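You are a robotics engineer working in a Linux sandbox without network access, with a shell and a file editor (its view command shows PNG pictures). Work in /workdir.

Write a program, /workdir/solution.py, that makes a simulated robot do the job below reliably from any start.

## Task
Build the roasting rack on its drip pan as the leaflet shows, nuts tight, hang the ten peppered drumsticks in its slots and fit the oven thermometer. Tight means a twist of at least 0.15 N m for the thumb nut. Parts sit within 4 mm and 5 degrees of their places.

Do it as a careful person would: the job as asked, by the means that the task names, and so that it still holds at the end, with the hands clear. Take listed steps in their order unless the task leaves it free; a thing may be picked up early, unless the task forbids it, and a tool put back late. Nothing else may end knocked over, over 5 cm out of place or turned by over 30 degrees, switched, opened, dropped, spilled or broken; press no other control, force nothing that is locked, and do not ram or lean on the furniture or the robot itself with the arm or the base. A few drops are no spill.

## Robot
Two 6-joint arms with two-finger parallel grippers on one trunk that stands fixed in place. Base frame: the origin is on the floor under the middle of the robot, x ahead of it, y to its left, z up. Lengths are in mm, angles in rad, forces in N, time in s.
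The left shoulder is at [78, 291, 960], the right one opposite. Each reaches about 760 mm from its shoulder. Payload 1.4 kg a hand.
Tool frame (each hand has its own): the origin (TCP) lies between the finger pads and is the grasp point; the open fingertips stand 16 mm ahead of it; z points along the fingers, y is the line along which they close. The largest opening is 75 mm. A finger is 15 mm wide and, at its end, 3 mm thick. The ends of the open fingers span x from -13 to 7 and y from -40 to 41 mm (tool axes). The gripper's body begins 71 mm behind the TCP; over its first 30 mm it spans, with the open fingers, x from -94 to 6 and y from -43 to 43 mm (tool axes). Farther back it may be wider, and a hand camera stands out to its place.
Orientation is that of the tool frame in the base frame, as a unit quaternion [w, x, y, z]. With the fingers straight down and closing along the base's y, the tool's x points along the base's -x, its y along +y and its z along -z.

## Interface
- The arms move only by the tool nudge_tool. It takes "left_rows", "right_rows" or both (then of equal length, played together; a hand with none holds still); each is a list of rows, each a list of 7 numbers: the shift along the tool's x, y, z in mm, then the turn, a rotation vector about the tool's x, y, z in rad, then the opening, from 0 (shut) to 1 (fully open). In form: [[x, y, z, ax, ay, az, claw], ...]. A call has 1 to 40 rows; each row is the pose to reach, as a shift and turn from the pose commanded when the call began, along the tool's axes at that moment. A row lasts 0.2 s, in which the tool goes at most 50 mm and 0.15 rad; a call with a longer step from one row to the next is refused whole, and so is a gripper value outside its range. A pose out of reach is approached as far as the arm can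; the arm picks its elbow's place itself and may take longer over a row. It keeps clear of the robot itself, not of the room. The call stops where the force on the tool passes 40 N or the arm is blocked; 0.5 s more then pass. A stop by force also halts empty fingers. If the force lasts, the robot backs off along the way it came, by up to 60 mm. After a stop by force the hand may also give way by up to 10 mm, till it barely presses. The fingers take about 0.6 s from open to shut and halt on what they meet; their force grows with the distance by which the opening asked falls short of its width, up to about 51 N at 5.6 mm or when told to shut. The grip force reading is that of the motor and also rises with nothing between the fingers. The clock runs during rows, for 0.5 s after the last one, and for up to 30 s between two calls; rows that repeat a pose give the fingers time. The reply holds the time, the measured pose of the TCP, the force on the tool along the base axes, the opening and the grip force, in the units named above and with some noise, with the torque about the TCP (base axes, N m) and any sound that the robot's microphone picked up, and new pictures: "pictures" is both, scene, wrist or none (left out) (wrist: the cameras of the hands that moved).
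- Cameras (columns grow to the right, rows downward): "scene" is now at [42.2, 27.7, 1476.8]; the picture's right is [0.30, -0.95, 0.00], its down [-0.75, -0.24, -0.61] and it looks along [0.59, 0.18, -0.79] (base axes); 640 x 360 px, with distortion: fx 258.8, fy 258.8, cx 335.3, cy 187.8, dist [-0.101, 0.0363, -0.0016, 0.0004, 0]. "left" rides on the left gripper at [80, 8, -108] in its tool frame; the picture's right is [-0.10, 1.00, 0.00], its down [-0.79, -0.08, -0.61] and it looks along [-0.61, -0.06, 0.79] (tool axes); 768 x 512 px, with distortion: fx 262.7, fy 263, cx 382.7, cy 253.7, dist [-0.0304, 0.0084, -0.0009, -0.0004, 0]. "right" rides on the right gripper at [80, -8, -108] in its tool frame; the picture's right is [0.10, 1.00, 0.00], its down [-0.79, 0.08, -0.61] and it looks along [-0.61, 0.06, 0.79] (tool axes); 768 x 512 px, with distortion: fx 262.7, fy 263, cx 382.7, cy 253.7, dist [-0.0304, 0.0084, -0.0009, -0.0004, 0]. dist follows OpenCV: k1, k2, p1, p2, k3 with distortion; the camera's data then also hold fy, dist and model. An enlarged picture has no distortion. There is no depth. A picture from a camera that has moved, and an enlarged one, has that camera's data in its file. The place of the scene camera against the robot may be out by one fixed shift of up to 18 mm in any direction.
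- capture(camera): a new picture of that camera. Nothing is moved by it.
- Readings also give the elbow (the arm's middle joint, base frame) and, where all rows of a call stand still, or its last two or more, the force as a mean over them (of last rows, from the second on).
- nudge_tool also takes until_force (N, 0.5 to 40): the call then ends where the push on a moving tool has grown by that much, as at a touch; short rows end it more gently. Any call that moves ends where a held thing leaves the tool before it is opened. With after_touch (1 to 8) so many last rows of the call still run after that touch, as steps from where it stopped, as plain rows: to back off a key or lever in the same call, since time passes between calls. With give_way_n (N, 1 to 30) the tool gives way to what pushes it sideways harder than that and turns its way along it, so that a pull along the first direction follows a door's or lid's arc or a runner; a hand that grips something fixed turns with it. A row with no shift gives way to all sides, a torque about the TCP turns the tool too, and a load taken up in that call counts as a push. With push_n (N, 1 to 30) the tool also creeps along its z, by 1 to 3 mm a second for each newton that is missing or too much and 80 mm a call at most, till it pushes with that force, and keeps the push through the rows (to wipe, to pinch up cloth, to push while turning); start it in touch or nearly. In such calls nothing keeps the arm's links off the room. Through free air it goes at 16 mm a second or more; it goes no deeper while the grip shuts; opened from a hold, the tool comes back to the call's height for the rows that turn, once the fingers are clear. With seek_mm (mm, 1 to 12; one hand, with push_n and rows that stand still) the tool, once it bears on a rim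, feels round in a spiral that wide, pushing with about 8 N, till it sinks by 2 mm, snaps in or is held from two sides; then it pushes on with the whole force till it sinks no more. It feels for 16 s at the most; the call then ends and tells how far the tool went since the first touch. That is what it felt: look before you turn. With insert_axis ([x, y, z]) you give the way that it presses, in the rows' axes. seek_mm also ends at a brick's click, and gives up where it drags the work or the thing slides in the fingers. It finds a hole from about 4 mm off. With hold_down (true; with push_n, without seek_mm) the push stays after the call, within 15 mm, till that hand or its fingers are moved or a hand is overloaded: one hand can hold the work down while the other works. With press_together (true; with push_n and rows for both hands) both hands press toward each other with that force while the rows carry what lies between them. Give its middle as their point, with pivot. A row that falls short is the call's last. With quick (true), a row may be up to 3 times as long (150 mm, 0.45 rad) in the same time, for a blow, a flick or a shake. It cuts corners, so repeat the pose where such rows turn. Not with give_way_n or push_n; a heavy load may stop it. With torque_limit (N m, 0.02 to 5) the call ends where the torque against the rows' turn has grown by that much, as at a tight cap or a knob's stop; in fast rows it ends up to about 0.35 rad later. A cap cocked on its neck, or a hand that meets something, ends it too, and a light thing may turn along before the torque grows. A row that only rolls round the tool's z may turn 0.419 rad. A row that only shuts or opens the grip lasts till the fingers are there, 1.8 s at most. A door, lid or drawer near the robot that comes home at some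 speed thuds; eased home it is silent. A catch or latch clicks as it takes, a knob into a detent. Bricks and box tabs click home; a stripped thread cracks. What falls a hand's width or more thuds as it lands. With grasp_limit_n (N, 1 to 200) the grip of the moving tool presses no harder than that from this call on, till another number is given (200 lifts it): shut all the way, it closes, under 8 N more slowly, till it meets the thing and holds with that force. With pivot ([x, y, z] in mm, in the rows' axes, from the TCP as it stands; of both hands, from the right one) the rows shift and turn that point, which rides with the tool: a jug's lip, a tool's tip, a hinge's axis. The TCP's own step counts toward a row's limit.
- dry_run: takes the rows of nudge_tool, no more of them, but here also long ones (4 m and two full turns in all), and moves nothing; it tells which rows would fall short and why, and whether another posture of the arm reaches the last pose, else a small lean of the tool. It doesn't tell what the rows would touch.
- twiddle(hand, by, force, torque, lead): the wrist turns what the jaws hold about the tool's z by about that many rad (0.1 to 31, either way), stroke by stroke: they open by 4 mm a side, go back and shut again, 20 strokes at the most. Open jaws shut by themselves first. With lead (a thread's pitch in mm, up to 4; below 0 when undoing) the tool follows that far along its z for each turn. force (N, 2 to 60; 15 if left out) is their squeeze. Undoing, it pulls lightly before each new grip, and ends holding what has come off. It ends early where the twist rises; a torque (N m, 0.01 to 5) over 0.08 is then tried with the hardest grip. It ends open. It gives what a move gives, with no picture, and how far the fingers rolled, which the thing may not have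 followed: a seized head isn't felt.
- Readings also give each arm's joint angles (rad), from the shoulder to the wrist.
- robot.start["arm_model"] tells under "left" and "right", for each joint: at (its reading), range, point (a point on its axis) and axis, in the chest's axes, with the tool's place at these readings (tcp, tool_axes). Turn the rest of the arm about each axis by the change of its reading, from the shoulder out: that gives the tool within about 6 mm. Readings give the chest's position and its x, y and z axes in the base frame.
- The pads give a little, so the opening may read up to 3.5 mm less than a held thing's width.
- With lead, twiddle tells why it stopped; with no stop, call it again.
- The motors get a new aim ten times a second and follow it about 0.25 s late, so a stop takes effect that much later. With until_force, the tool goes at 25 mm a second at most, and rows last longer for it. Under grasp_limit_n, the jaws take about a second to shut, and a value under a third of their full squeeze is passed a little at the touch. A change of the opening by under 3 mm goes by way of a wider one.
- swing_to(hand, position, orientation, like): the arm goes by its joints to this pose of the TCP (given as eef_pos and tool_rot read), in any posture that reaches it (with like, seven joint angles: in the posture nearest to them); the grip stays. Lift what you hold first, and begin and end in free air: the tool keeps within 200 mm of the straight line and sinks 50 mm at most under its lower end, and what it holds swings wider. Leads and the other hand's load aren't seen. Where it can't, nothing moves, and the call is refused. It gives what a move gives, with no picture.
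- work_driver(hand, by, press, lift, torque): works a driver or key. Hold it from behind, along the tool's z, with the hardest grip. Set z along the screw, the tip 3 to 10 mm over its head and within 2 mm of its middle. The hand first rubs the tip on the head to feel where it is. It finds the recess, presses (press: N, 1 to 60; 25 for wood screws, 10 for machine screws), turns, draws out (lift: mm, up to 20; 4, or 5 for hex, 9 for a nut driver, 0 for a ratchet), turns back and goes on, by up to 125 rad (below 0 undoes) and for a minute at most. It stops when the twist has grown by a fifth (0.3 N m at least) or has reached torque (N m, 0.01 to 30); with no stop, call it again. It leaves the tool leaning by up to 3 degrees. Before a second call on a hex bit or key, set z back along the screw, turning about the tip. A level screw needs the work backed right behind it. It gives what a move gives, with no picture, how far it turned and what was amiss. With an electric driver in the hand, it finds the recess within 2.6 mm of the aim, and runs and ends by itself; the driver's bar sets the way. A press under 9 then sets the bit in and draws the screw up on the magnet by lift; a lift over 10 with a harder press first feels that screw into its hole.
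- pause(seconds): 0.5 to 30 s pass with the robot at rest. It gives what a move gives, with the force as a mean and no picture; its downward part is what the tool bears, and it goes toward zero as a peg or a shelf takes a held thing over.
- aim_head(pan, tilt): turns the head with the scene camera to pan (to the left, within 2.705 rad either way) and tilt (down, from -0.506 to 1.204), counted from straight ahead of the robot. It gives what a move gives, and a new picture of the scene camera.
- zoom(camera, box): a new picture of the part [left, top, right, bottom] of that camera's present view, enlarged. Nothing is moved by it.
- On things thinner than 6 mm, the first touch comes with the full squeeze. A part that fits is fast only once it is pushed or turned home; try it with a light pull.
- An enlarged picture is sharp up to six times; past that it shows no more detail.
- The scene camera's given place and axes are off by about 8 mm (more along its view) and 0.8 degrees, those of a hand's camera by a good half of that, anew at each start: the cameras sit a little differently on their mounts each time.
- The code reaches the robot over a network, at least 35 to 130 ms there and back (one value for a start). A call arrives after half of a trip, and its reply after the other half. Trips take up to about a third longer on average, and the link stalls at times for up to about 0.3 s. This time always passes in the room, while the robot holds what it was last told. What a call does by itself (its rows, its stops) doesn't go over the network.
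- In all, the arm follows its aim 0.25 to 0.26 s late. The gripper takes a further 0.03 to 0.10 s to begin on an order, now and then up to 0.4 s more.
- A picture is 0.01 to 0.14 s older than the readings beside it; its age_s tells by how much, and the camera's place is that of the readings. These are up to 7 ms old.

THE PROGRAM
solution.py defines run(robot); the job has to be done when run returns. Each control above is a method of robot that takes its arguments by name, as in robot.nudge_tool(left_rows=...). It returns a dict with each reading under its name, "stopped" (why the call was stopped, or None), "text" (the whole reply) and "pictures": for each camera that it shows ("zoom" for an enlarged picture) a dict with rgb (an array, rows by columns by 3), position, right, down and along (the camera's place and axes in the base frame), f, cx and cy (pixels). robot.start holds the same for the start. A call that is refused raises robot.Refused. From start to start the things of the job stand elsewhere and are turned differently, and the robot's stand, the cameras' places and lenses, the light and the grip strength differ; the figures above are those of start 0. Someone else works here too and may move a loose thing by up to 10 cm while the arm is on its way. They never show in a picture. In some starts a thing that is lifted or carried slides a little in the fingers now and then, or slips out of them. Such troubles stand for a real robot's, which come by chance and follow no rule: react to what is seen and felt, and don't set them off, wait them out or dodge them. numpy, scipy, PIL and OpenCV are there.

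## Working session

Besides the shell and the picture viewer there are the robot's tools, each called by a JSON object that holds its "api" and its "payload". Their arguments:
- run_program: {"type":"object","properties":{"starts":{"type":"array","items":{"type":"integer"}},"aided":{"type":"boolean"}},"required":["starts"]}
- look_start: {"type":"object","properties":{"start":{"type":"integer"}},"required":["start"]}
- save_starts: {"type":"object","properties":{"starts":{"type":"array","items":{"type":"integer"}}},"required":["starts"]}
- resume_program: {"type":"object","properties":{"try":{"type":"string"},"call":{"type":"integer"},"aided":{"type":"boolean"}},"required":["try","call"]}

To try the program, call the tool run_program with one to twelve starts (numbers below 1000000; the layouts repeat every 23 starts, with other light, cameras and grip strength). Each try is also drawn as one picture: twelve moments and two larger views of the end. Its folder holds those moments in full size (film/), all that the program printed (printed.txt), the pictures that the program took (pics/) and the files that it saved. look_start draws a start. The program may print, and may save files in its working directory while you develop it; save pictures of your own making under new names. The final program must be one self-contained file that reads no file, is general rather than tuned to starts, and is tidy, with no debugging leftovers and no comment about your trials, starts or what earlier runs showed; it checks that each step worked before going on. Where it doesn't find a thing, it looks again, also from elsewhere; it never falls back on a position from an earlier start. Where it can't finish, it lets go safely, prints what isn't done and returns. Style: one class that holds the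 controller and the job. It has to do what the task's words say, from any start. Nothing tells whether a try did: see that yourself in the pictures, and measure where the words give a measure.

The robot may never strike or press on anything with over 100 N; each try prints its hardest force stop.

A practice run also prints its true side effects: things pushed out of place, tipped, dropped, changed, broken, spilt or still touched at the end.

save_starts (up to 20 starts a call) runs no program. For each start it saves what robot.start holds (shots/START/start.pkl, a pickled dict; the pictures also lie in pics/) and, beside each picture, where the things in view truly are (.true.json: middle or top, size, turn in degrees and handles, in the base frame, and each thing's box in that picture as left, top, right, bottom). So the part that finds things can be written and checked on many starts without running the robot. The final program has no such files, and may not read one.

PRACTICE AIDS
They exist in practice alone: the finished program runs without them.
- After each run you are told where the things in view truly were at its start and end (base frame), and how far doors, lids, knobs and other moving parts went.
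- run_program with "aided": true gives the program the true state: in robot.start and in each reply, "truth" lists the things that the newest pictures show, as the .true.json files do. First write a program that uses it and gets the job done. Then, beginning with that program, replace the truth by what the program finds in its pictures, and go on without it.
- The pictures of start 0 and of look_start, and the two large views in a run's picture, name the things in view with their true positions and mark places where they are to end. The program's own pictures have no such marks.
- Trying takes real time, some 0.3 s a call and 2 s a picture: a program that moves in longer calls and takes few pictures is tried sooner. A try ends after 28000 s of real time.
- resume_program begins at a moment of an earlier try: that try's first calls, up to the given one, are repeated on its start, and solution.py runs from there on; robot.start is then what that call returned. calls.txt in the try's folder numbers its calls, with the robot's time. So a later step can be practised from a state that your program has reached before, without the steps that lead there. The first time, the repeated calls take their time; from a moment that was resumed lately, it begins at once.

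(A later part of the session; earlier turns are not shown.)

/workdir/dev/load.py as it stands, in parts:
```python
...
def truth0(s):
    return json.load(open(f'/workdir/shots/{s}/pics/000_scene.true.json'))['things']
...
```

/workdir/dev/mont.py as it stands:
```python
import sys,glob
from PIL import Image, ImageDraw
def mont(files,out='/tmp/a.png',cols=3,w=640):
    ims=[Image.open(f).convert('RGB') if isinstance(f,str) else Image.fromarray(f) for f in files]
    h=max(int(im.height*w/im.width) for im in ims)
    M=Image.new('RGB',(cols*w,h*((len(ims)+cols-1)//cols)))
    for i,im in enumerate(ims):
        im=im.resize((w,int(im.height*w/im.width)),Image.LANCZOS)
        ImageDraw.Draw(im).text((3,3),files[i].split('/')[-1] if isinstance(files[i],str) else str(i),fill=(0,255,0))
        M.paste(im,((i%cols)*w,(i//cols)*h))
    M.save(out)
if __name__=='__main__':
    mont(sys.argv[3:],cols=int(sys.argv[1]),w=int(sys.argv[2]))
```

```bash
cd /workdir/runs; for r in $(ls -d 018*); do echo "== $r"; awk '/STEP thermometer/{f=1} f' $r/log.txt | grep -v "  look" | cut -c1-200 | head -24; done | head -230
```

```text
== 018_start20
[1026 2013s] STEP thermometer [  0.   0. 866.]
[1026 2013s] PICK right thermometer [ 129.8 -533.2  746.9] t180 y80 at 25.0 d9 h-138 l-50 r0 -> [-63. 174. 772.] t90 h29 l40 r0
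[1031 2033s]   close True [ 127.1 -533.5  744. ] t172 y33
[1035 2043s]   picked True right [ 118.  -541.1  876.7] F [ 3.7 -4.4 -4.2] w 3.2
[1042 2061s] PICK left thermometer [  0.  210.  771.8] t90 y30 at 74.0 d6 h29 l-9 r0 -> [-155.  180.  750.] t72 h59 l8 r0
[1046 2084s]   close True [  4.9 211.2 769.9] t91 y31
[1050 2094s]   picked True left [  7.3 212.8 855.4] F [ 0.1 -0.8 -3.6] w 42.1
[1056 2102s] PICK left thermometer [-120.   240.   772.8] t72 y60 at 74.0 d6 h59 l-31 r0 -> [  0.   0. 866.] t0 h-30 l40 r0
[1059 2105s]   close True [-119.1  240.3  771.3] t72 y60
[1063 2116s]   picked True left [-116.   242.3  856.1] F [ 0.2  0.5 -4.5] w 42.1
[1066 2122s]   hold 42 0.29 [-1.1  0.1  1.1] [-0.1 -0.5  0.1] w 42.1 tilt 0.6
[1067 2122s]   mouth 85 0.89 [-0.1  0.3  0.2]
[1071 2131s]   settle 3 [-0.4  0.1  0.5]
[1072 2133s]   plumb 72>61 aim [-0.1  0.3] from [-0.4  0.1 72.5] to [ 0.2 -0.2 61.7] F [ 4. -4.  2.]
[1073 2135s]   plumb 61>44 aim [-0.1  0.3] from [ 0.2 -0.2 61.7] to [ 1.  -1.9 42. ] F [-3.  2.  0.]
[1074 2136s]   plumb 44>28 aim [-0.1  0.3] from [ 1.  -1.9 42. ] to [ 0.2 -1.3 27.8] F [-1. -0.  2.]
[1075 2138s]   plumb 28>11 aim [-0.1  0.3] from [ 0.2 -1.3 27.8] to [ 0.2 -1.3 10.7] F [-0. -0.  2.]
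[1076 2140s]   plumb 11>-6 aim [-0.1  0.3] from [ 0.2 -1.3 10.7] to [ 0.7 -2.6  0.9] F [-0. -1.  8.]
[1083 2149s]   fitted thermometer scene 0.47 [  2.6  -0.2 864.8] off [ 2.6 -0.2 -1.2] [-0.1  0.1 -0. ] TRUE [([0.0, -1.0, 908.0], -86.0, 0)]
[1084 2151s] CHECKPOINT all 1084
[1087 2152s]   fitted plate scene 0.54 [  0.3  -0.3 906.5] off [ 0.3 -0.3 -0.5] [-0.1 -0.1  0.2] TRUE [([-1.0, -1.0, 919.0], -90.0, 0)]
[1089 2154s]   fitted nut scene 0.49 [143.7  44.3 907.4] off [ 0.7 -0.7  0.4] [ 0. -0.  0.] TRUE []
[1091 2155s]   fitted nut scene 0.46 [143.  -44.4 907.8] off [-0.   0.6  0.8] [ 0. -0. -0.] TRUE []
[1093 2157s]   fitted nut scene 0.57 [-142.9   45.2  908.5] off [0.1 0.2 1.5] [-0. -0.  0.] TRUE [([143.0, -45.0, 914.0], -153.0, 0)]
== 018_start21
[986 2010s] STEP thermometer [  0.   0. 866.]
[986 2010s] PICK right thermometer [-163.1 -370.2  772.8] t73 y-104 at 74.0 d6 h-103 l-32 r0 -> [  0.   0. 866.] t0 h45 l40 r0
[989 2014s]   close True [-163.6 -370.6  768.7] t72 y-103
[993 2024s]   picked True right [-165.8 -372.8  855.1] F [-0.3 -0.3 -5. ] w 42.3
[996 2031s]   hold 51 0.36 [-0.3  1.3  0.4] [-0.4  0.   0.9] w 42.3 tilt 1.1
[997 2031s]   mouth 83 0.91 [ 0.8  0.1 -0. ]
[1000 2038s]   settle 2 [-0.4  0.2 -0.9]
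[1001 2040s]   plumb 72>61 aim [0.8 0.1] from [-0.4  0.2 71.1] to [-0.1  0.5 62.1] F [7. 5. 3.]
[1002 2042s]   plumb 61>44 aim [0.8 0.1] from [-0.1  0.5 62.1] to [ 1.4  2.  47.4] F [10.  8.  4.]
[1003 2043s]   plumb 44>28 aim [0.8 0.1] from [ 1.4  2.  47.4] to [ 1.3  1.9 29.5] F [6. 5. 2.]
[1004 2045s]   plumb 28>11 aim [0.8 0.1] from [ 1.3  1.9 29.5] to [0.2 2.3 8.7] F [-4. -3. -2.]
[1005 2046s]   plumb 11>-6 aim [0.8 0.1] from [0.2 2.3 8.7] to [ 1.6  3.2 -1.2] F [ 0. -0.  5.]
[1012 2057s]   fitted thermometer scene 0.38 [  1.8   1.1 865.7] off [ 1.8  1.1 -0.3] [ 0.1 -0.   0. ] TRUE [([1.0, 1.0, 908.0], 150.0, 0)]
[1013 2058s] CHECKPOINT all 1013
[1016 2060s]   fitted plate scene 0.53 [  0.2   0.3 907.3] off [0.2 0.3 0.3] [ 0.1 -0.1  0. ] TRUE [([1.0, 0.0, 919.0], -90.0, 0)]
[1018 2062s]   fitted nut scene 0.49 [143.3  44.8 907.2] off [ 0.3 -0.2  0.2] [ 0. -0.  0.] TRUE []
[1020 2063s]   fitted nut scene 0.46 [143.3 -44.6 907.1] off [0.3 0.4 0.1] [ 0. -0.  0.] TRUE []
[1022 2064s]   fitted drumstick scene 0.35 [108.3  44.7 905.9] off [ 0.3  0.2 -1.1] [-0.1 -0.1  6. ] TRUE [([108.0, 44.0, 858.0], -37.0, 0)]
[1024 2065s]   fitted drumstick scene 0.30 [ 52.3  46.1 906.7] off [-1.7  1.6 -0.3] [-0.1 -0.1 -2.1] TRUE [([53.0, 46.0, 858.0], -53.0, 0)]
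[1026 2067s]   fitted drumstick scene 0.31 [ -1.4  45.1 906.6] off [-1.4  0.6 -0.4] [-0.1 -0.1 -0.4] TRUE [([0.0, 44.0, 858.0], -83.0, 0)]
[1028 2068s]   fitted drumstick scene 0.34 [-56.3  41.5 907. ] off [-2.3 -3.   0. ] [ 0.1 -0.1  3.5] TRUE [([-55.0, 41.0, 858.0], -89.0, 0)]
[1030 2069s]   fitted drumstick scene 0.37 [-109.8   46.8  908.4] off [-1.8  2.3  1.4] [-0.5 -0.4  4.9] TRUE [([-108.0, 46.0, 858.0], 80.0, 0)]
[1032 2070s]   fitted drumstick scene 0.36 [106.7 -44.  905.9] off [-1.3  0.5 -1.1] [ 0.1 -0.1 -5.4] TRUE [([107.0, -44.0, 858.0], 38.0, 0)]
[1034 2072s]   fitted drumstick scene 0.35 [ 52.6 -45.8 907. ] off [-1.4 -1.3  0. ] [ 0.1 -0.2  8.6] TRUE [([53.0, -46.0, 858.0], 76.0, 0)]
== 018_start22
[819 1582s] STEP thermometer [  0.   0. 866.]
[819 1582s] PICK right thermometer [ 136.6 -426.3  772.7] t72 y176 at 74.0 d12 h-14 l28 r28 -> [  0.   0. 866.] t0 h-75 l-40 r0
[824 1610s]   close True [ 136.  -431.1  767. ] t64 y171
[824 1610s]   picked False right [ 110.2 -439.5  828.5] F [-0.2 -0.3  2.2] w 60.1
[824 1610s] PICK right thermometer [ 136.  -431.1  767. ] t64 y171 at 74.0 d12 h-18 l22 r17 -> [  0.   0. 866.] t0 h-75 l-40 r0
[829 1615s]   close True [ 135.6 -429.9  767.2] t64 y171
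[832 1624s]   settle 2 [-0.4  0.8 -0.5]
[834 1628s]   picked True right [ 130.1 -429.3  854.5] F [-3.2  0.  -3.9] w 42.0
[837 1633s]   hold 53 0.95 [-10.4   0.6  10. ] [-0.  -1.2 -0. ] w 42.0 tilt 1.3
[840 1635s]   mouth 466 0.80 [0. 0. 0.]
[844 1645s]   settle 3 [ 0.7 -0.1  0.2]
[845 1646s]   plumb 72>61 aim [-0. -0.] from [ 0.7 -0.1 72.2] to [ 0.1  0.7 62.7] F [7. 2. 2.]
[846 1648s]   plumb 61>44 aim [-0. -0.] from [ 0.1  0.7 62.7] to [ 0.   2.3 50.5] F [6. 2. 4.]
[847 1650s]   plumb 44>28 aim [-0. -0.] from [ 0.   2.3 50.5] to [ 0.5  2.3 32.3] F [-0. -1.  2.]
[848 1651s]   plumb 28>11 aim [-0. -0.] from [ 0.5  2.3 32.3] to [ 0.7  2.4 14.4] F [-5. -3.  1.]
[849 1653s]   plumb 11>-6 aim [-0. -0.] from [ 0.7  2.4 14.4] to [ 0.6  2.8 -1.5] F [ 1. -1.  3.]
[856 1663s]   fitted thermometer scene 0.48 [  0.6   1.6 863.8] off [ 0.6  1.6 -2.2] [0.2 0.3 0. ] TRUE [([-1.8, 1.9, 908.0], -63.0, 0)]
[857 1665s] CHECKPOINT all 857
[860 1666s]   fitted plate scene 0.52 [ -0.1   0.4 906.4] off [-0.1  0.4 -0.6] [ 0.  -0.1 -0.1] TRUE [([-1.8, 0.9, 919.0], -90.0, 0)]
[862 1668s]   fitted nut scene 0.50 [141.3  44.  910.1] off [-1.7 -1.  -3.2] [ 0. -0. -0.] TRUE []
[864 1669s]   fitted drumstick scene 0.44 [106.6  44.  906.2] off [-1.4 -0.5 -0.8] [ 0.  -0.2  3.2] TRUE [([105.5, 44.1, 858.0], -36.0, 0)]
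[866 1670s]   fitted drumstick scene 0.49 [ 54.1  44.8 908.1] off [0.1 0.3 1.1] [-0.  -0.1 11.3] TRUE [([54.5, 44.5, 858.0], -89.0, 0)]
[868 1672s]   fitted drumstick scene 0.51 [  1.2  44.3 907.7] off [ 1.2 -0.2  0.7] [-0.  -0.  -3.2] TRUE [([0.5, 43.9, 858.0], -93.0, 0)]
[870 1673s]   fitted drumstick scene 0.45 [-54.   46.3 907.9] off [-0.   1.8  0.9] [-0.2 -0.1  3.2] TRUE [([-54.4, 46.3, 858.0], -89.0, 0)]
== 018_start48
[871 1763s] STEP thermometer [  0.   0. 866.]
[871 1763s] PICK right thermometer [ 176.8 -345.1  767.9] t65 y-141 at 74.0 d6 h39 l24 r0 -> [ -85. -420.  750.] t72 h-60 l31 r0
[876 1784s]   close True [ 174.2 -340.4  769.2] t64 y-142
[879 1792s]   settle 2 [ 0.3 -0.1  0.9]
[881 1796s]   picked True right [ 170.4 -341.6  854.1] F [-6.  -1.4 -3.5] w 42.1
[887 1808s] PICK left thermometer [-120.  -360.   772.8] t72 y120 at 74.0 d6 h-60 l31 r0 -> [  0.   0. 866.] t0 h90 l-40 r0
[891 1820s]   close True [-118.8 -356.4  772.8] t72 y119
[895 1831s]   settle 3 [ 0.2 -1.2  0.4]
[897 1836s]   picked True left [-118.7 -351.4  853.3] F [-3.8  5.9 -3.5] w 42.1
[900 1842s]   hold 49 0.88 [-0.5  0.  -0.6] [-0.  -0.6 -0. ] w 42.1 tilt 0.9
[903 1844s]   mouth 490 0.83 [0. 0. 0.]
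[907 1854s]   settle 3 [ 1.3  0.9 -0.2]
[908 1856s]   plumb 72>61 aim [0. 0.] from [ 1.3  0.9 71.8] to [ 0.8 -0.8 60.9] F [1. 1. 2.]
[909 1857s]   plumb 61>44 aim [0. 0.] from [ 0.8 -0.8 60.9] to [ 0.8 -1.  44.9] F [1. 0. 2.]
[910 1859s]   plumb 44>28 aim [0. 0.] from [ 0.8 -1.  44.9] to [ 0.4 -1.3 29.8] F [-0.  1.  2.]
[911 1860s]   plumb 28>11 aim [0. 0.] from [ 0.4 -1.3 29.8] to [-0.1 -1.  12.5] F [-4. -1.  2.]
[912 1862s]   plumb 11>-6 aim [0. 0.] from [-0.1 -1.  12.5] to [ 0.7 -2.4  0.3] F [-3.  1.  4.]
[919 1871s]   fitted thermometer scene 0.47 [  1.6   0.3 865.4] off [ 1.6  0.3 -0.6] [-0.1  0.1 -0. ] TRUE [([0.0, 1.0, 908.0], -102.0, 0)]
[920 1873s] CHECKPOINT all 920
[923 1874s]   fitted plate scene 0.49 [ -0.2   0.5 907.1] off [-0.2  0.5  0.1] [-0.1  0.   0.1] TRUE [([-1.0, 2.0, 919.0], -90.0, 0)]
[925 1876s]   fitted nut scene 0.45 [140.9  44.5 909.8] off [-2.1 -0.5 -3.5] [ 0. -0. -0.] TRUE []
[927 1878s]   fitted drumstick scene 0.42 [106.2  44.8 907.2] off [-1.8  0.3  0.2] [ 0.1 -0.2  9.5] TRUE [([107.0, 46.0, 858.0], -37.0, 0)]
[929 1879s]   fitted drumstick scene 0.40 [ 52.8  48.3 907.8] off [-1.2  3.8  0.8] [-0.  -0.1  1.1] TRUE [([53.0, 48.0, 858.0], -90.0, 0)]
[931 1880s]   fitted drumstick scene 0.41 [  0.1  46.4 907.7] off [0.1 1.9 0.7] [-0.1 -0.1  5.9] TRUE [([1.0, 46.0, 858.0], -87.0, 0)]
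== 018_start49
[1016 1987s] STEP thermometer [  0.   0. 866.]
[1016 1987s] PICK right thermometer [ 146.4 -339.3  777.7] t64 y180 at 74.0 d6 h13 l21 r-26 -> [  0.   0. 866.] t0 h-75 l-40 r0
[1019 1992s]   close True [ 151.6 -341.3  770.9] t64 y178
[1023 2002s]   picked True right [ 147.4 -340.4  855.9] F [-0.9  0.2 -3.2] w 42.3
[1026 2008s]   hold 72 0.90 [18.4 -3.3 12.9] [-1.6 15.7  7.9] w 42.3 tilt 15.7
[1029 2010s]   mouth 455 0.81 [0. 0. 0.]
[1029 2010s] RECOVER <run_path>.Trouble: a pose is out of the right arm's reach ['insist', 'fit', 'fit', 'push_in', 'mate', 'glide', 'travel']
[1037 2033s] STEP thermometer [  0.   0. 866.]
[1037 2033s] PICK right thermometer [ 151.6 -341.3  770.9] t64 y178 at 74.0 d6 h8 l22 r-19 -> [  0.   0. 866.] t0 h165 l-40 r0
[1042 2040s]   close True [ 152.6 -345.4  769.9] t64 y179
[1045 2048s]   settle 2 [0.8 0.2 0.8]
[1047 2052s]   picked True right [ 148.9 -343.7  853.1] F [-2.5 -0.5 -4.3] w 42.3
[1050 2058s]   hold 51 0.91 [ 0.  -0.1 -1.3] [ 0.1 -0.6  0.1] w 42.3 tilt 0.7
[1053 2060s]   mouth 219 0.76 [0. 0. 0.]
[1056 2067s]   settle 2 [-0.2  0.1 -0.9]
[1057 2069s]   plumb 72>61 aim [0. 0.] from [-0.2  0.1 71.1] to [ 0.2  0.2 65.1] F [-1. -3.  2.]
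[1061 2078s]   settle 3 [ 0.1 -1.   0.5]
[1062 2080s]   plumb 72>61 aim [ 0.7 -0.7] from [ 0.1 -1.  72.5] to [ 0.6 -1.  61.1] F [ 0. -1.  1.]
[1063 2082s]   plumb 61>44 aim [ 0.7 -0.7] from [ 0.6 -1.  61.1] to [ 0.3 -2.5 46.7] F [1. 1. 2.]
[1064 2083s]   plumb 44>28 aim [ 0.7 -0.7] from [ 0.3 -2.5 46.7] to [ 1.  -2.7 32. ] F [-0.  1.  2.]
[1065 2085s]   plumb 28>11 aim [ 0.7 -0.7] from [ 1.  -2.7 32. ] to [ 1.4 -3.2 15.4] F [1. 0. 2.]
[1066 2086s]   plumb 11>-6 aim [ 0.7 -0.7] from [ 1.4 -3.2 15.4] to [ 2.6 -3.7  1.9] F [1. 2. 4.]
[1074 2099s]   fitted thermometer scene 0.47 [  1.5   0.6 865.3] off [ 1.5  0.6 -0.7] [0.  0.3 0. ] TRUE [([0.0, 0.0, 908.0], -139.0, 0)]
[1075 2101s] CHECKPOINT all 1075
== 018_start52
[952 2005s] STEP thermometer [  0.   0. 866.]
[952 2005s] PICK right thermometer [ 212.4 -316.5  747. ] t180 y-108 at 25.0 d9 h-108 l-49 r0 -> [  27. -483.  762.] t90 h-30 l40 r0
[955 2031s]   close True [ 211.7 -314.6  743.9] t167 y39
[955 2031s]   picked False right [ 209.4 -344.4  852.6] F [-3.9  1.6  2.1] w 20.2
[955 2031s] PICK right thermometer [ 211.7 -314.6  743.9] t167 y39 at 45.0 d9 h-77 l44 r11 -> [ -84. -243.  772.] t90 h-60 l-40 r0
[958 2052s]   close True [ 211.7 -317.7  745.7] t179 y-97
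[958 2052s]   picked False right [ 198.7 -294.9  817.2] F [ 4.6  1.3 -0.8] w 20.2
[958 2052s] PICK right thermometer [ 211.7 -317.7  745.7] t179 y-97 at 25.0 d9 h-116 l-48 r0 -> [  27. -483.  762.] t90 h-30 l40 r0
[963 2078s]   close True [ 212.8 -315.5  739.2] t172 y51
[963 2078s]   picked False right [ 196.6 -341.3  843.6] F [-2.   1.2  1.3] w 20.2
[963 2078s] PICK right thermometer [ 212.8 -315.5  739.2] t172 y51 at 45.0 d9 h-81 l44 r6 -> [ -84. -243.  772.] t90 h-60 l-40 r0
[966 2104s]   close True [ 211.1 -317.6  745.6] t179 y-81
[969 2113s]   settle 2 [-0.4  0.3 -1.4]
[971 2117s]   picked True right [ 209.  -311.3  855. ] F [-2.8 -0.5 -0.9] w 3.4
[979 2130s] PICK left thermometer [-120.  -180.   771.8] t90 y120 at 74.0 d6 h-60 l30 r0 -> [189. 180. 750.] t72 h0 l12 r0
[983 2160s]   close True [-117.9 -188.8  772.9] t90 y120
[987 2171s]   settle 3 [ 0.1 -1.   1.7]
[989 2175s]   picked True left [-119.6 -184.9  858.5] F [-0.4 -0.7 -2.6] w 42.1
[989 2175s] RECOVER <run_path>.Trouble: no free way for the left arm ['insist', 'fit', 'fit', 'push_in', 'bring', 'set_down', 'travel', 'route', 'route']
[991 2187s] PHASE TIME UP all
[1003 2210s]   fitted plate scene 0.56 [  0.2   0.7 906.7] off [ 0.2  0.7 -0.3] [-0.  -0.1 -0. ] TRUE [([0.0, 0.0, 919.0], -90.0, 0)]
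[1005 2211s]   fitted nut scene 0.49 [143.4  44.9 907. ] off [ 0.4 -0.1 -0. ] [ 0. -0.  0.] TRUE []
[1007 2213s]   fitted nut scene 0.47 [143.4 -44.9 907.2] off [0.4 0.1 0.2] [ 0. -0.  0.] TRUE []
[1009 2214s]   fitted nut scene 0.54 [-143.1   44.5  907.2] off [-0.1 -0.5  0.2] [-0. -0.  0.] TRUE [([-143.0, -46.0, 920.0], 60.0, 0)]
== 018_start54
[969 2013s] STEP thermometer [  0.   0. 866.]
[969 2013s] PICK right thermometer [ 181.  -487.   746.9] t180 y116 at 45.0 d9 h-16 l49 r0 -> [-120. -403.  772.] t90 h-90 l-40 r0
[974 2032s]   close True [ 181.3 -490.2  743.9] t179 y-47
[977 2041s]   settle 2 [-0.3 -0.3  0.7]
[979 2045s]   picked True right [ 173.2 -488.1  855.2] F [ 1.1  0.1 -4.8] w 3.4
[987 2058s] PICK right thermometer [-120.  -330.   771.8] t90 y90 at 74.0 d6 h-90 l0 r0 -> [ -55. -460.  740.] t72 h59 l-18 r0
[990 2068s]   close True [-117.6 -328.3  768.8] t89 y89
[994 2079s]   picked True right [-118.  -325.2  856. ] F [-0.2 -1.  -3.2] w 42.2
[1002 2092s] PICK right thermometer [ -90. -520.  763.] t72 y-120 at 74.0 d6 h-120 l-31 r0 -> [  0.   0. 866.] t0 h29 l40 r0
[1008 2102s]   close True [ -96.8 -526.6  757.6] t71 y-119
[1008 2102s]   picked False right [ -97.7 -536.2  817.6] F [-1.9  4.2  1.1] w 60.1
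[1008 2102s] PICK right thermometer [ -96.8 -526.6  757.6] t71 y-119 at 74.0 d6 h-117 l-30 r4 -> [  0.   0. 866.] t0 h29 l40 r0
[1013 2106s]   close True [ -96.5 -527.   757.1] t71 y-119
[1016 2114s]   settle 2 [-0.4  1.  -0.8]
[1018 2119s]   picked True right [ -96.4 -529.1  841.7] F [ 2.4 -5.6 -3.6] w 42.2
[1021 2126s]   hold 41 0.29 [6.  1.6 0.7] [-1.5  0.3 -0.1] w 42.2 tilt 1.8
[1022 2126s]   mouth 78 0.97 [ 0.3 -0.1  0.1]
[1026 2136s]   settle 3 [ 0.2 -1.   0.1]
[1027 2137s]   plumb 72>61 aim [ 0.3 -0.1] from [ 0.2 -1.  72.1] to [-0.1  0.4 60.8] F [7. 4. 3.]
[1028 2139s]   plumb 61>44 aim [ 0.3 -0.1] from [-0.1  0.4 60.8] to [ 0.7  0.2 43.7] F [ 4.  1. -0.]
[1029 2141s]   plumb 44>28 aim [ 0.3 -0.1] from [ 0.7  0.2 43.7] to [ 1.2  0.1 28.2] F [7. 5. 1.]
[1030 2142s]   plumb 28>11 aim [ 0.3 -0.1] from [ 1.2  0.1 28.2] to [ 0.2  0.2 10.9] F [6. 4. 1.]
[1031 2144s]   plumb 11>-6 aim [ 0.3 -0.1] from [ 0.2  0.2 10.9] to [2.2 1.  0.2] F [2. 1. 6.]
[1038 2154s]   fitted thermometer scene 0.45 [  1.2   0.7 865. ] off [ 1.2  0.7 -1. ] [0.1 1.  0. ] TRUE [([0.0, 1.0, 908.0], 39.0, 0)]
== 018_start57
[1061 1941s] STEP thermometer [  0.   0. 866.]
[1061 1941s] PICK right thermometer [-197.7 -416.6  762. ] t92 y-157 at 74.0 d12 h-156 l-52 r0 -> [  0.   0. 866.] t0 h29 l40 r0
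[1064 1946s]   close True [-203.2 -412.6  759.4] t88 y-157
[1065 1949s]   ! nudge_tool ["right hand out of reach, approached as far as the arm can: row 1 (row 1: the arm would meet the robot's body; short by 7.0 mm and 0.017 rad)"]
[1065 1949s] RECOVER <run_path>.Trouble: the right arm was stopped: it cannot get there ['insist', 'fit', 'fit', 'push_in', 'bring', 'pick_up', 'pick_up', 'slide', 'follow', 'send']
[1069 1956s] STEP thermometer [  0.   0. 866.]
[1069 1956s] PICK right thermometer [-203.2 -412.6  759.4] t88 y-157 at 74.0 d12 h23 l37 r-3 -> [  0.   0. 866.] t0 h-90 l-50 r0
[1074 1980s]   close True [-201.6 -415.1  762.8] t90 y-157
[1078 1991s]   picked True right [-209.4 -415.6  849.7] F [ 0.4  0.1 -4.5] w 42.4
[1081 1996s]   hold 47 0.54 [-0.7 -0.3  0.2] [0.  0.2 0.3] w 42.4 tilt 0.3
[1082 1996s]   mouth 7 0.64 [0.6 1.3 0.1]
[1086 2006s]   settle 3 [-0.  -0.5 -3.1]
[1087 2007s]   plumb 72>61 aim [0.6 1.3] from [-0.  -0.5 68.9] to [-0.2 -0.4 62.1] F [1. 0. 2.]
[1088 2009s]   plumb 61>44 aim [0.6 1.3] from [-0.2 -0.4 62.1] to [-1.4 -0.8 45.8] F [-0. -0.  3.]
[1089 2010s]   plumb 44>28 aim [0.6 1.3] from [-1.4 -0.8 45.8] to [-1.6 -0.9 29.8] F [1. 1. 2.]
[1090 2012s]   plumb 28>11 aim [0.6 1.3] from [-1.6 -0.9 29.8] to [-1.7 -0.8 12.7] F [ 1. -0.  2.]
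[1091 2014s]   plumb 11>-6 aim [0.6 1.3] from [-1.7 -0.8 12.7] to [-0.3  0.   0.6] F [0. 0. 2.]
[1098 2023s]   fitted thermometer scene 0.45 [  1.3   1.  865.9] off [ 1.3  1.  -0.1] [0.5 0.8 0. ] TRUE [([-0.2, 0.7, 908.0], -172.0, 0)]
[1099 2025s] CHECKPOINT all 1099
[1102 2026s]   fitted plate scene 0.53 [  0.9  -0.1 906.1] off [ 0.9 -0.1 -0.9] [-0.1  0.   0.1] TRUE [([-1.2, -0.3, 919.0], -90.0, 0)]
[1104 2028s]   fitted nut scene 0.48 [141.1  45.1 911.2] off [-1.9  0.1 -2.1] [-0. -0.  0.] TRUE []
[1106 2029s]   fitted drumstick scene 0.40 [105.3  44.3 906.8] off [-2.7 -0.2 -0.2] [-0.  -0.1  4.1] TRUE [([103.8, 44.6, 858.0], -37.0, 0)]
[1108 2030s]   fitted drumstick scene 0.38 [ 53.5  46.1 907.4] off [-0.5  1.6  0.4] [-0.  -0.2 -2.5] TRUE [([52.8, 46.7, 858.0], -66.0, 0)]
[1110 2032s]   fitted drumstick scene 0.38 [  0.1  45.8 907.2] off [0.1 1.3 0.2] [ 0.  -0.1 -0.3] TRUE [([-1.2, 45.7, 858.0], -83.0, 0)]
== 018_start59
[916 2013s] STEP thermometer [  0.   0. 866.]
[916 2013s] PICK right thermometer [   7.  -534.1  747. ] t179 y121 at 25.0 d9 h-133 l-50 r0 -> [-183. -483.  762.] t90 h-30 l40 r0
[919 2029s]   close True [   3.1 -537.4  744.1] t171 y43
[919 2029s]   picked False right [ -12.9 -559.2  848.6] F [-3.5  3.2  1.5] w 20.2
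[919 2029s] PICK right thermometer [   3.1 -537.4  744.1] t171 y43 at 25.0 d9 h77 l-42 r-5 -> [-183.  174.  772.] t90 h29 l40 r0
[925 2056s]   close True [   5.  -534.7  747.3] t175 y-66
[925 2056s]   picked False right [  -2.1 -519.7  843.5] F [-1.4  0.   2.3] w 20.2
[925 2056s] PICK right thermometer [   5.  -534.7  747.3] t175 y-66 at 25.0 d9 h-132 l-58 r4 -> [-156.  147.  772.] t90 h59 l29 r0
[931 2084s]   close True [   1.8 -539.6  743.2] t168 y32
[931 2084s]   picked False right [ -20.9 -554.1  843. ] F [ 0.9 -0.4  1.2] w 20.2
[931 2084s] PICK right thermometer [   1.8 -539.6  743.2] t168 y32 at 25.0 d9 h71 l-40 r-7 -> [-183.  174.  772.] t90 h29 l40 r0
[937 2109s]   close True [   4.7 -535.4  742.8] t174 y-57
[937 2109s]   picked False right [  -4.8 -521.8  842.4] F [-2.8  0.   1. ] w 20.2
[937 2109s] PICK right thermometer [   4.7 -535.4  742.8] t174 y-57 at 25.0 d9 h-125 l-47 r5 -> [-183.  174.  772.] t90 h29 l40 r0
[941 2130s]   close True [   6.  -537.1  738. ] t168 y26
[941 2130s]   picked False right [ -17.3 -552.1  842.1] F [-1.2  2.9  1.6] w 20.2
[941 2130s] PICK right thermometer [   6.  -537.1  738. ] t168 y26 at 25.0 d9 h64 l-40 r-7 -> [-183.  174.  772.] t90 h29 l40 r0
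[947 2154s]   close True [   5.  -535.6  746.8] t174 y-68
[947 2154s]   picked False right [   2.7 -519.4  838. ] F [-8.4 -0.5 -0.4] w 20.2
[947 2154s] PICK right thermometer [   5.  -535.6  746.8] t174 y-68 at 25.0 d9 h-136 l-47 r5 -> [-183.  174.  772.] t90 h29 l40 r0
[953 2176s]   close True [   2.2 -539.9  746.3] t173 y18
[953 2176s]   picked False right [ -17.1 -549.5  847.4] F [-0.4  0.6  2.4] w 20.2
[953 2176s] PICK right thermometer [   2.2 -539.9  746.3] t173 y18 at 25.0 d9 h76 l-46 r-5 -> [-183.  174.  772.] t90 h29 l40 r0
[955 2196s] PHASE TIME UP all
== 018_start60
[1016 2017s] STEP thermometer [  0.   0. 866.]
[1016 2017s] PICK right thermometer [-136.2 -362.2  777.8] t64 y-7 at 74.0 d6 h-6 l-24 r0 -> [  0.   0. 866.] t0 h29 l40 r0
[1019 2021s]   close True [-136.6 -365.7  772.4] t64 y-8
[1023 2032s]   picked True right [-128.9 -369.8  860.1] F [ 0.7  0.9 -3. ] w 42.1
```

```bash
cd /workdir/dev; cat load.py t31.py; ls /workdir/runs/018_start52/v | tail -30 | tr '\n' ' '; awk '/STEP thermometer/{f=1} f' /workdir/runs/018_start65/log.txt | grep -v "  look" | cut -c1-200 | head -24
```

```text
import glob,pickle,sys,json,time
sys.path.insert(0,'/workdir/dev')
from mont import mont
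_src=''.join(open(f).read() for f in sorted(glob.glob('/workdir/src/[a-y]_*.py')))
exec(compile(_src,'src','exec'))
np.set_printoptions(precision=2,suppress=True,linewidth=170)
def truth0(s):
    return json.load(open(f'/workdir/shots/{s}/pics/000_scene.true.json'))['things']
def dots(view,X,k=1,col=(0,255,0),im=None,r=6):
    im=cv2.resize(view.image,None,fx=k,fy=k,interpolation=cv2.INTER_CUBIC) if im is None else im
    for u in (project(view,np.asarray(X)[:,:3])+0.5)*k-0.5:
        if np.abs(u).max()<5000: cv2.circle(im,(int(round(u[0]*8)),int(round(u[1]*8))),r,col,-1,cv2.LINE_AA,3)
    return im
class Fake:
    def __init__(s,start): s.start=start; s.next=None
    def __getattr__(s,n):
        if n.startswith('__'): raise AttributeError(n)
        return lambda **k:s.next
def V(run,n):
    d=pickle.load(open(glob.glob(f'/workdir/runs/{run}/v/{n:04d}.pkl')[0],'rb')); im=np.ascontiguousarray(cv2.imdecode(d['png'],1)[...,::-1])
    v=make_view(dict(rgb=im,f=d['focal'],cx=d['centre'][0]+0.5,cy=d['centre'][1]+0.5),d['pose'],d.get('gains',1.0))
    v.__dict__.update({k:d[k] for k in d if k in('cam','tag','tool','width','t','hold','parts','extra','gains')}); v.n=n
    if d['mask'] is not None: v.mask=cv2.imdecode(d['mask'],0)
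    return v
def VS(run,tag=None):
    out=[]
    for f in sorted(glob.glob(f'/workdir/runs/{run}/v/*.pkl')):
        d=pickle.load(open(f,'rb'))
        if tag is None or tag in d['tag']: out.append((int(f[-8:-4]),d['cam'],d['tag'],round(d['focal'])))
    return out
def CP(run,name):
    import base64,zlib
    b=RackBuilder.__new__(RackBuilder); b.__dict__.update(pickle.loads(zlib.decompress(base64.b64decode(open(glob.glob(f'/workdir/runs/{run}/cp_{name}.txt')[0]).read()))))
    for p in getattr(b,'parts',[]): p.kind=globals()[p.kind.upper()]
    return b
def label(v,im=None):
    im=(v.image if im is None else im).copy(); cv2.putText(im,'%d %s'%(v.n,v.tag),(30,22),0,0.7,(0,255,0),2); return im
def outline_on(v,kind,pose,im,col=(0,255,0),k=1):
    return dots(v,edges_at(pose,kind.outline(placed(inverse(pose),[v.pose[:3,3]])[0],2.5)),k,col,im,r=6)
def drawn(v):
    im=v.image.copy()
    for name,p in v.parts: outline_on(v,globals()[name.upper()],p,im)
    if getattr(v,'hold',None): outline_on(v,globals()[v.hold[0].upper()],v.tool@v.hold[1],im,(0,255,255))
    for name,p in getattr(v,'extra',[]):
        if name.startswith('mouth'):
            k=globals()[name[6:].upper()]; m=shifted(p,k.depth*UP); dots(v,edges_at(m,k.mouth(placed(inverse(m),[v.pose[:3,3]])[0],1.5)),1,(255,0,255),im); continue
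        outline_on(v,globals()[name.upper()],p,im,(255,0,255))
    return label(v,im)
def PICS(run):
    import os
    from PIL import Image
    d=f'/workdir/runs/{run}/'; fs=sorted((f for f in os.listdir(d+'pics') if f.endswith('.png') and not f.startswith('000')),key=lambda f:int(f.split('_')[0]))
    calls=[l.split() for l in open(d+'calls.txt') if l.split()[-1] in('aim_head','zoom','capture')]
    assert len(fs)==len(calls),(len(fs),len(calls))
    idx={int(c[0]):f for c,f in zip(calls,fs)}
    def get(n):
        p=json.load(open(d+'pics/'+idx[n][:-4]+'.json')); p['rgb']=np.array(Image.open(d+'pics/'+idx[n]).convert('RGB')); return p
    return idx,get
from load import *
run=sys.argv[1]; ims=[]
for a in sys.argv[3:]:
    if ':' in a: run,a=a.split(':')
    im=drawn(V(run,int(a))); k=min(640/im.shape[1],427/im.shape[0]); im=cv2.resize(im,None,fx=k,fy=k,interpolation=cv2.INTER_AREA)
    ims.append(cv2.copyMakeBorder(im,0,427,0,640,0)[:427,:640])
c=int(sys.argv[2])
while len(ims)%c: ims.append(ims[0]*0)
cv2.imwrite('/tmp/a.png',np.vstack([np.hstack(ims[i:i+c]) for i in range(0,len(ims),c)])[...,::-1])
0983.pkl 0999.pkl 1000.pkl 1001.pkl 1002.pkl 1003.pkl 1004.pkl 1005.pkl 1006.pkl 1007.pkl 1008.pkl 1009.pkl 1010.pkl 1011.pkl 1012.pkl 1013.pkl 1014.pkl 1015.pkl 1016.pkl 1017.pkl 1018.pkl 1019.pkl 1020.pkl 1021.pkl 1022.pkl 1023.pkl 1024.pkl 1025.pkl 1026.pkl 1027.pkl [973 2018s] STEP thermometer [  0.   0. 866.]
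[973 2018s] PICK right thermometer [ 167.5 -312.1  767.7] t65 y159 at 74.0 d6 h-14 l34 r-14 -> [  0.   0. 866.] t0 h-90 l-30 r0
[978 2025s]   close True [ 163.3 -312.5  770.6] t68 y162
[982 2036s]   picked True right [ 158.3 -311.8  850.6] F [-3.6  0.7 -3.9] w 41.9
[987 2043s]   hold 29 0.52 [ 0.6 -1.   4.8] [ 4.9  3.1 -0.2] w 41.9 tilt 4.6
[990 2046s]   mouth 478 0.78 [0. 0. 0.]
[994 2055s]   settle 3 [-0.7 -1.7 -0.4]
[995 2057s]   plumb 72>61 aim [0. 0.] from [-0.7 -1.7 71.6] to [ 0.8  0.9 63.3] F [8. 2. 2.]
[996 2059s]   plumb 61>44 aim [0. 0.] from [ 0.8  0.9 63.3] to [-0.7  1.5 44.2] F [11.  3.  3.]
[997 2060s]   plumb 44>28 aim [0. 0.] from [-0.7  1.5 44.2] to [ 1.7  5.6 28.2] F [8. 2. 6.]
[998 2062s]   plumb 28>11 aim [0. 0.] from [ 1.7  5.6 28.2] to [ 4.2 12.8 26.8] F [4. 0. 7.]
[1005 2072s]   fitted thermometer scene 0.06 [  3.3   4.6 873.5] off [3.3 4.6 7.5] [-0.4  0.   0. ] TRUE [([70.7, -0.6, 947.0], -125.0, 180)]
[1006 2078s]   aim_hand [  0.   0. 940.] right
[1008 2078s]   fitted thermometer right 0.14 [  3.7  -3.1 871.7] off [ 3.7 -3.1  5.7] [-0.6 -0.2  0. ] TRUE [([70.7, -0.6, 947.0], -125.0, 180)]
[1008 2078s] RECOVER <run_path>.Trouble: a thermometer is not in its place ['insist', 'fit', 'fit', 'push_in', 'confirm']
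[1011 2085s] STEP thermometer [  0.   0. 866.]
[1011 2085s]   reclaim?
[1014 2086s]   fitted thermometer scene 0.07 [  2.7   5.  874.1] off [2.7 5.  8.1] [-0.3 -0.   0. ] TRUE [([70.7, -0.6, 947.0], -125.0, 180)]
[1022 2089s] stock thermometer [ 72.1  -1.1 913.9] t180 y159
[1022 2089s] PICK left thermometer [ 72.1  -1.1 913.9] t180 y159 at 45.0 d9 h-28 l49 r0 -> [-120.  343.  772.] t90 h89 l-40 r0
[1025 2120s]   close True [ 72.3  -1.8 913.6] t180 y152
[1028 2129s]   settle 2 [ 0.3 -0.2  0.6]
[1030 2133s]   picked True left [  66.3    3.5 1026.5] F [-9.5  4.2 -4.7] w 3.4
[1038 2147s] PICK right thermometer [-120.   270.   771.8] t90 y-90 at 74.0 d12 h90 l40 r-15 -> [  0.   0. 866.] t0 h-90 l-50 r0
```

```bash
cd /workdir/dev; export OMP_NUM_THREADS=1; python t31.py 018_start52 3 955 958 963 018_start59:919 925 941 018_start20:1066 018_start21:996 018_start54:1021 018_start65:987 018_start57:1081 018_start49:1026
```

```text
(no output)
```

View /tmp/a.png

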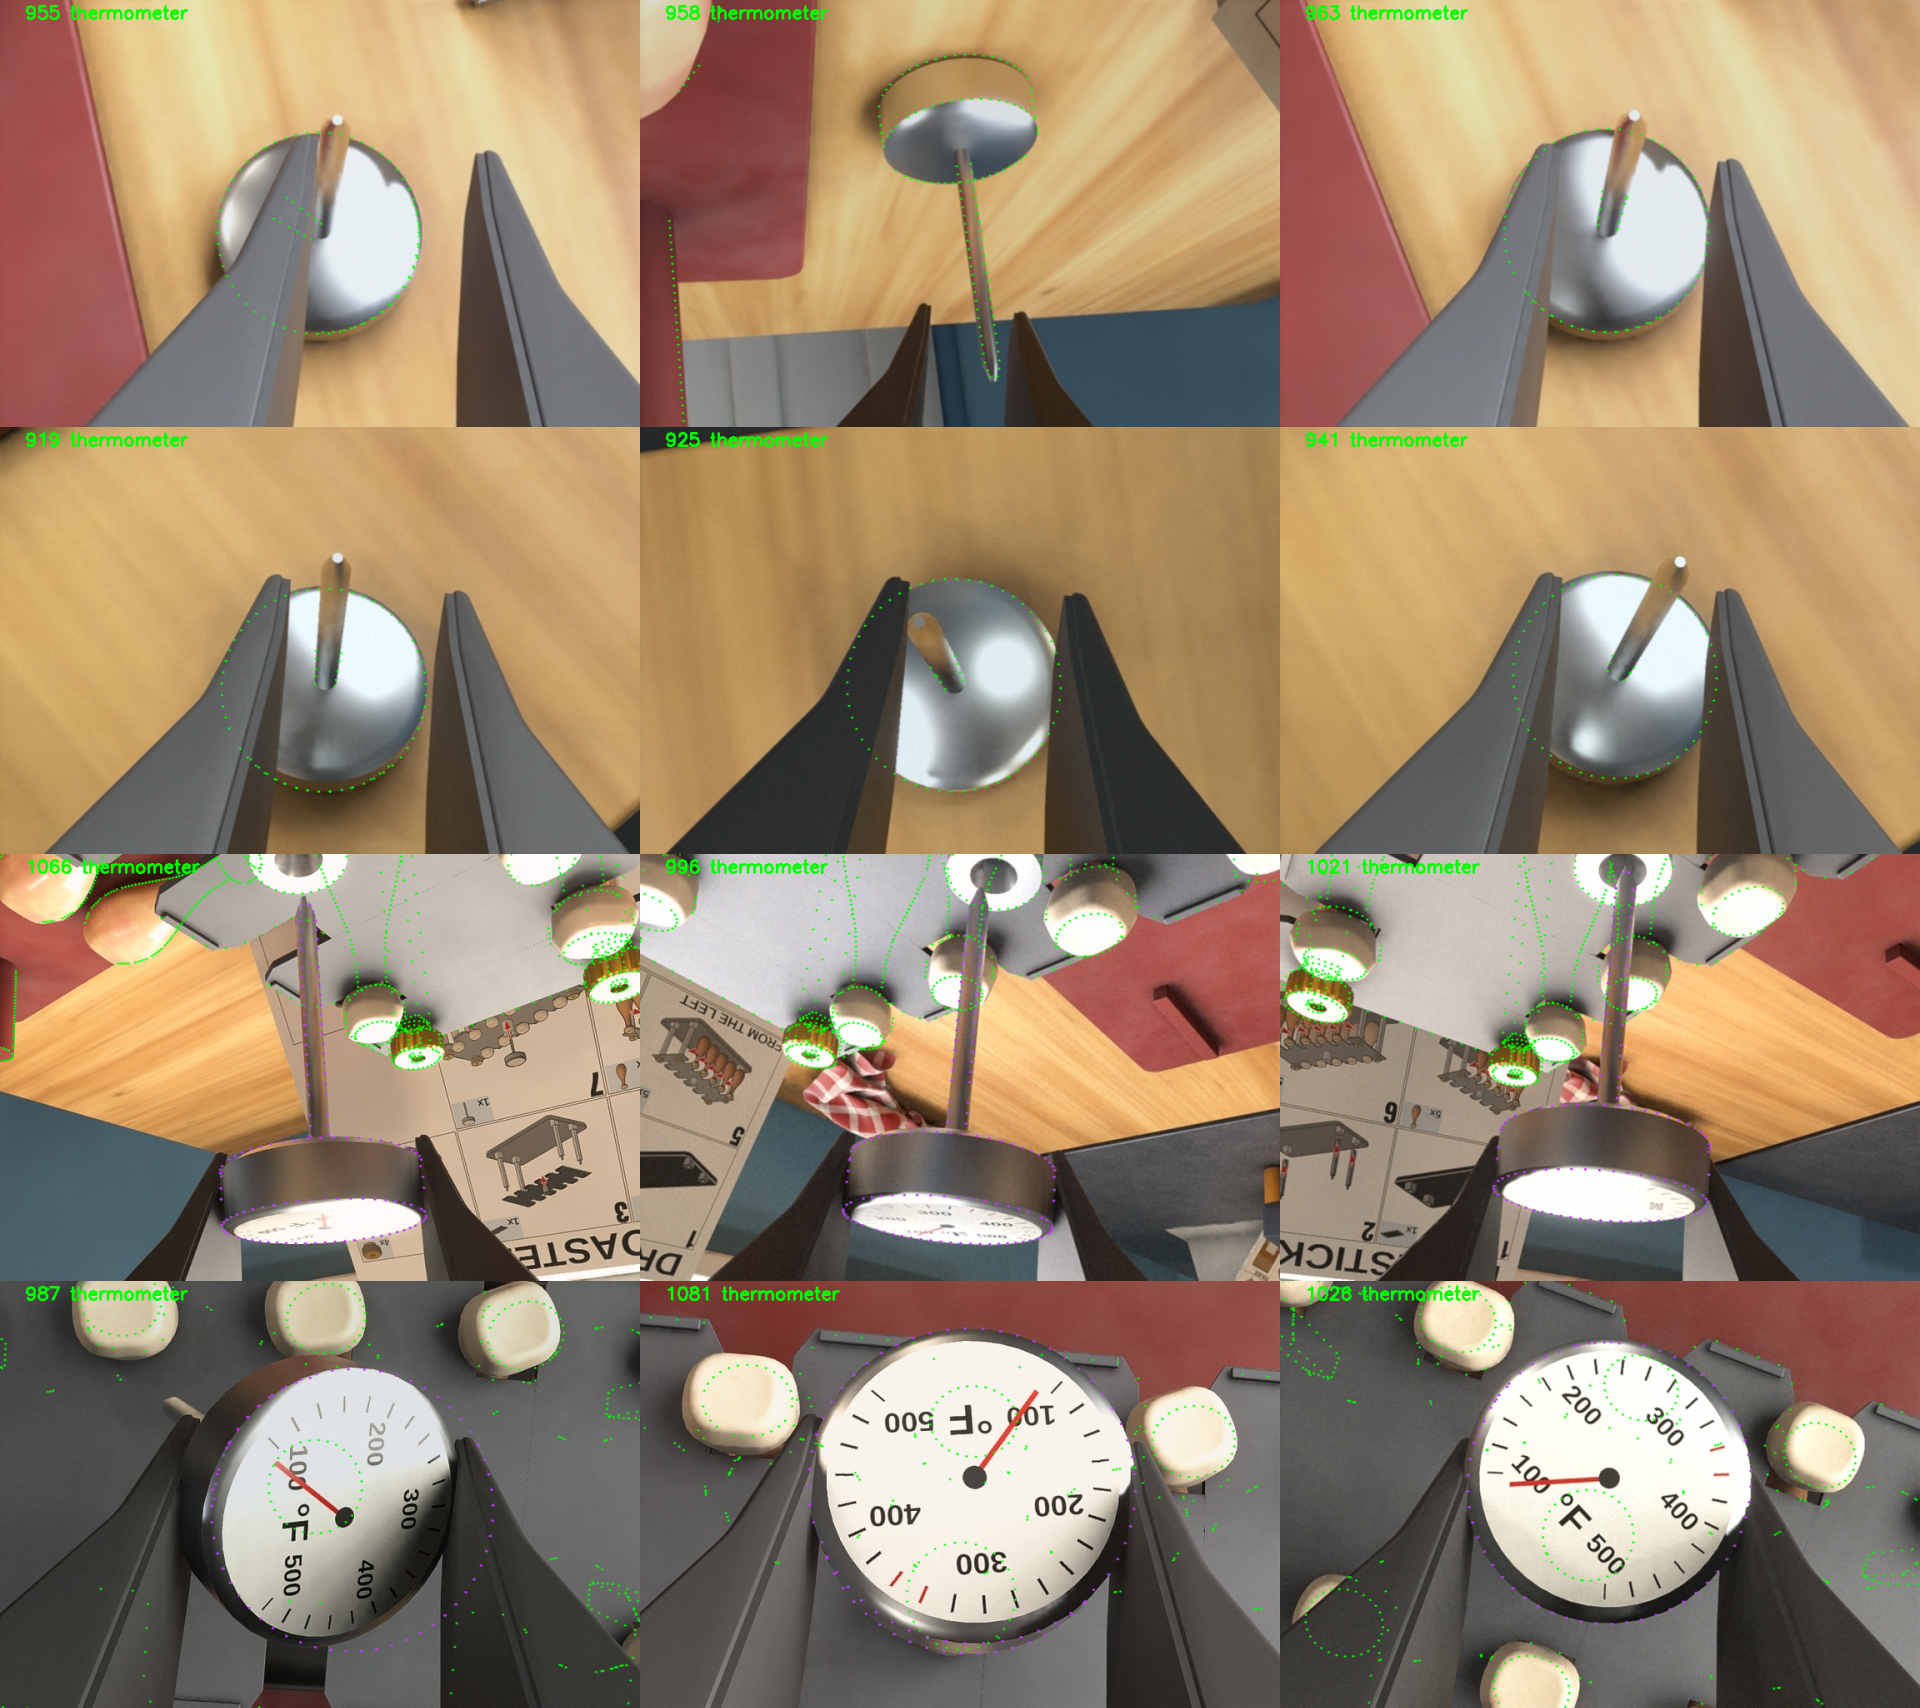

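```bash
cd /workdir/dev; export OMP_NUM_THREADS=1; sed -n 80,120p mock.py; cat t41.py t42.py; python - <<'E'
from load import *
for n in range(23):
    try:
        t=[t for t in truth0(n) if 'therm' in t['name']][0]; print(n,t['centre'],t['tilt'],t['yaw'])
    except Exception as e: print(n,e)
E
```

```text
    def draw_back(s,h): s.robot.between[h]=23 if s.parts and any(p.kind is NUT and p.fitted and not p.tight for p in s.parts) else 0; RackBuilder.draw_back(s,h)
    def test_stroke(s,plan,*a): s.robot.between[plan.hand]=23; return RackBuilder.test_stroke(s,plan,*a)
SHOW=('nut','drumstick','thermometer')
NUTS={1:[(82,-337,0,0),(136,-315,0,0),(-19,-474,0,0),(-85,-493,0,0)],5:[(-141,-326,0,0),(68,-303,0,0),(-57,-443,0,0),(206,-374,180,0)],7:[(183,-331,0,0),(90,-476,0,0),(-20,-486,0,0),(-181,-415,90,180)],
      10:[(-42,-491,0,0),(-176,-448,0,0),(190,-420,0,0),(85,-395,0,0)],16:[(79,-320,0,0),(-129,-481,0,0),(64,-458,0,0),(-2,-399,0,0)],18:[(132,-307,0,0),(134,-444,0,0),(-121,-408,0,0),(0,-445,0,0)]}
if __name__=='__main__':
  for n in map(int,sys.argv[1:]):
    t=time.time(); b=Mock(n,NUTS.get(n,())); print(n,PANS[n])
    b.work()
    print('   sim %ds calls %d pics %d cpu %ds'%(b.robot.t,b.robot.n,b.pics,time.time()-t),b.picks,flush=True)
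from mock import *
for n in range(20):
    b=Mock(n,NUTS.get(n,())); b.quiet=True; b.get_ready()
    b.forget(b.known(LEG)+b.known(DRUMSTICK)+b.known(PLATE))
    for k,pl in STEPS[:-1]:
        b.parts.append(Record(kind=k,pose=frame(pl),fitted=True,tight=True,allowance=0))
    th=b.known(THERMOMETER)[0]
    c,t=b.hold_costs(THERMOMETER,th.pose[None],(th,))
    r=np.linalg.norm(middle_of(THERMOMETER,th.pose)[:2]-b.shoulder('right')[:2,3])
    print(n,PANS[n],desc(th),'reach %.0f'%r,'holds',np.isfinite(c).sum(),'min %.1f'%c.min(),hl(t[0,c.argmin()]),THERMOMETER.holds.heights[c.argmin()%len(THERMOMETER.holds.heights)],end=' ')
    if n not in THERM and th.pose[2,2]>-0.99:
        c0=placed(th.pose,[(0,0,40)])[0]; out=[]
        for a in range(0,360,30):
            A=spin(2,a*DEG)@spin(1,np.arccos(th.pose[2,2])); th.pose=frame(c0-40*A[:,2],A); out.append('%d:%.0f'%(a,b.hold_costs(THERMOMETER,th.pose[None],(th,))[0].min()))
        print(*out,end='')
    print()
from mock import *
for n in (16,10):
    b=Mock(n,NUTS.get(n,())); b.quiet=True; b.get_ready()
    b.forget(b.known(LEG)+b.known(DRUMSTICK)+b.known(PLATE))
    for k,pl in STEPS[:-1]:
        b.parts.append(Record(kind=k,pose=frame(pl),fitted=True,tight=True,allowance=0))
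    th=b.known(THERMOMETER)[0]; print(n,desc(th))
    for grip in ((0,10,4,11,0,20),(0,10,4,11,0,-20),(0,7,4,12,0,0),(0,7,4,12,0,15),(0,7,4,12,0,-15)):
        h=holds_on(THERMOMETER.solids,(grip,))
        alike=th.pose@frame(axes=spin(2,np.arange(48)*2*np.pi/48))
        tools=(alike[None]@h.tools[np.isfinite(h.costs)][:,None]).reshape(-1,4,4)
        tools=tools[tools[:,2,2]<0]
        J=b.solve('right',tools); m=b.margin('right',J); ok=m>0.03
        if not ok.any(): print('  ',grip,'unreachable'); continue
        tools,J,m=tools[ok],J[ok],m[ok]
        c=b.clearance('right',J,b.boxes(skip=(th,)),grip[2]+16,graded=True); cg=b.clearance('right',J,b.boxes(skip=(th,'ground')),grip[2]+16,graded=True)
        k=np.argsort(-c)[:2]
        print('  ',grip,ok.sum(),[(hl(tools[i]),'m%.2f'%m[i],'c%.1f/%.1f'%(c[i],cg[i])) for i in k])
0 [635.0, -286.0, 784.0] 163 -63.0
1 [609.0, -346.0, 762.0] 90 93.0
2 [635.0, -196.0, 758.0] 65 -168.0
3 [619.0, -311.0, 758.0] 65 84.0
4 [530.0, -255.0, 772.0] 90 -51.0
5 [289.0, -444.0, 780.0] 180 160.0
6 [541.0, -346.0, 772.0] 90 150.0
7 [269.0, -222.0, 772.0] 90 85.0
8 [669.0, -457.0, 780.0] 180 -22.0
9 [657.0, -372.0, 758.0] 65 -72.0
10 [781.0, -470.0, 780.0] 180 154.0
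11 [324.0, -424.0, 762.0] 90 -68.0
12 [326.0, -383.0, 772.0] 90 160.0
13 [496.0, -505.0, 780.0] 180 -123.0
14 [269.0, -382.0, 758.0] 65 86.0
15 [571.0, -380.0, 772.0] 90 -114.0
16 [766.0, -437.0, 752.0] 73 -114.0
17 [683.0, -329.0, 784.0] 160 145.0
18 [606.0, -130.0, 762.0] 90 46.0
19 [670.0, -356.0, 758.0] 65 7.0
20 [Errno 2] No such file or directory: '/workdir/shots/20/pics/000_scene.true.json'
21 [Errno 2] No such file or directory: '/workdir/shots/21/pics/000_scene.true.json'
22 [Errno 2] No such file or directory: '/workdir/shots/22/pics/000_scene.true.json'
```

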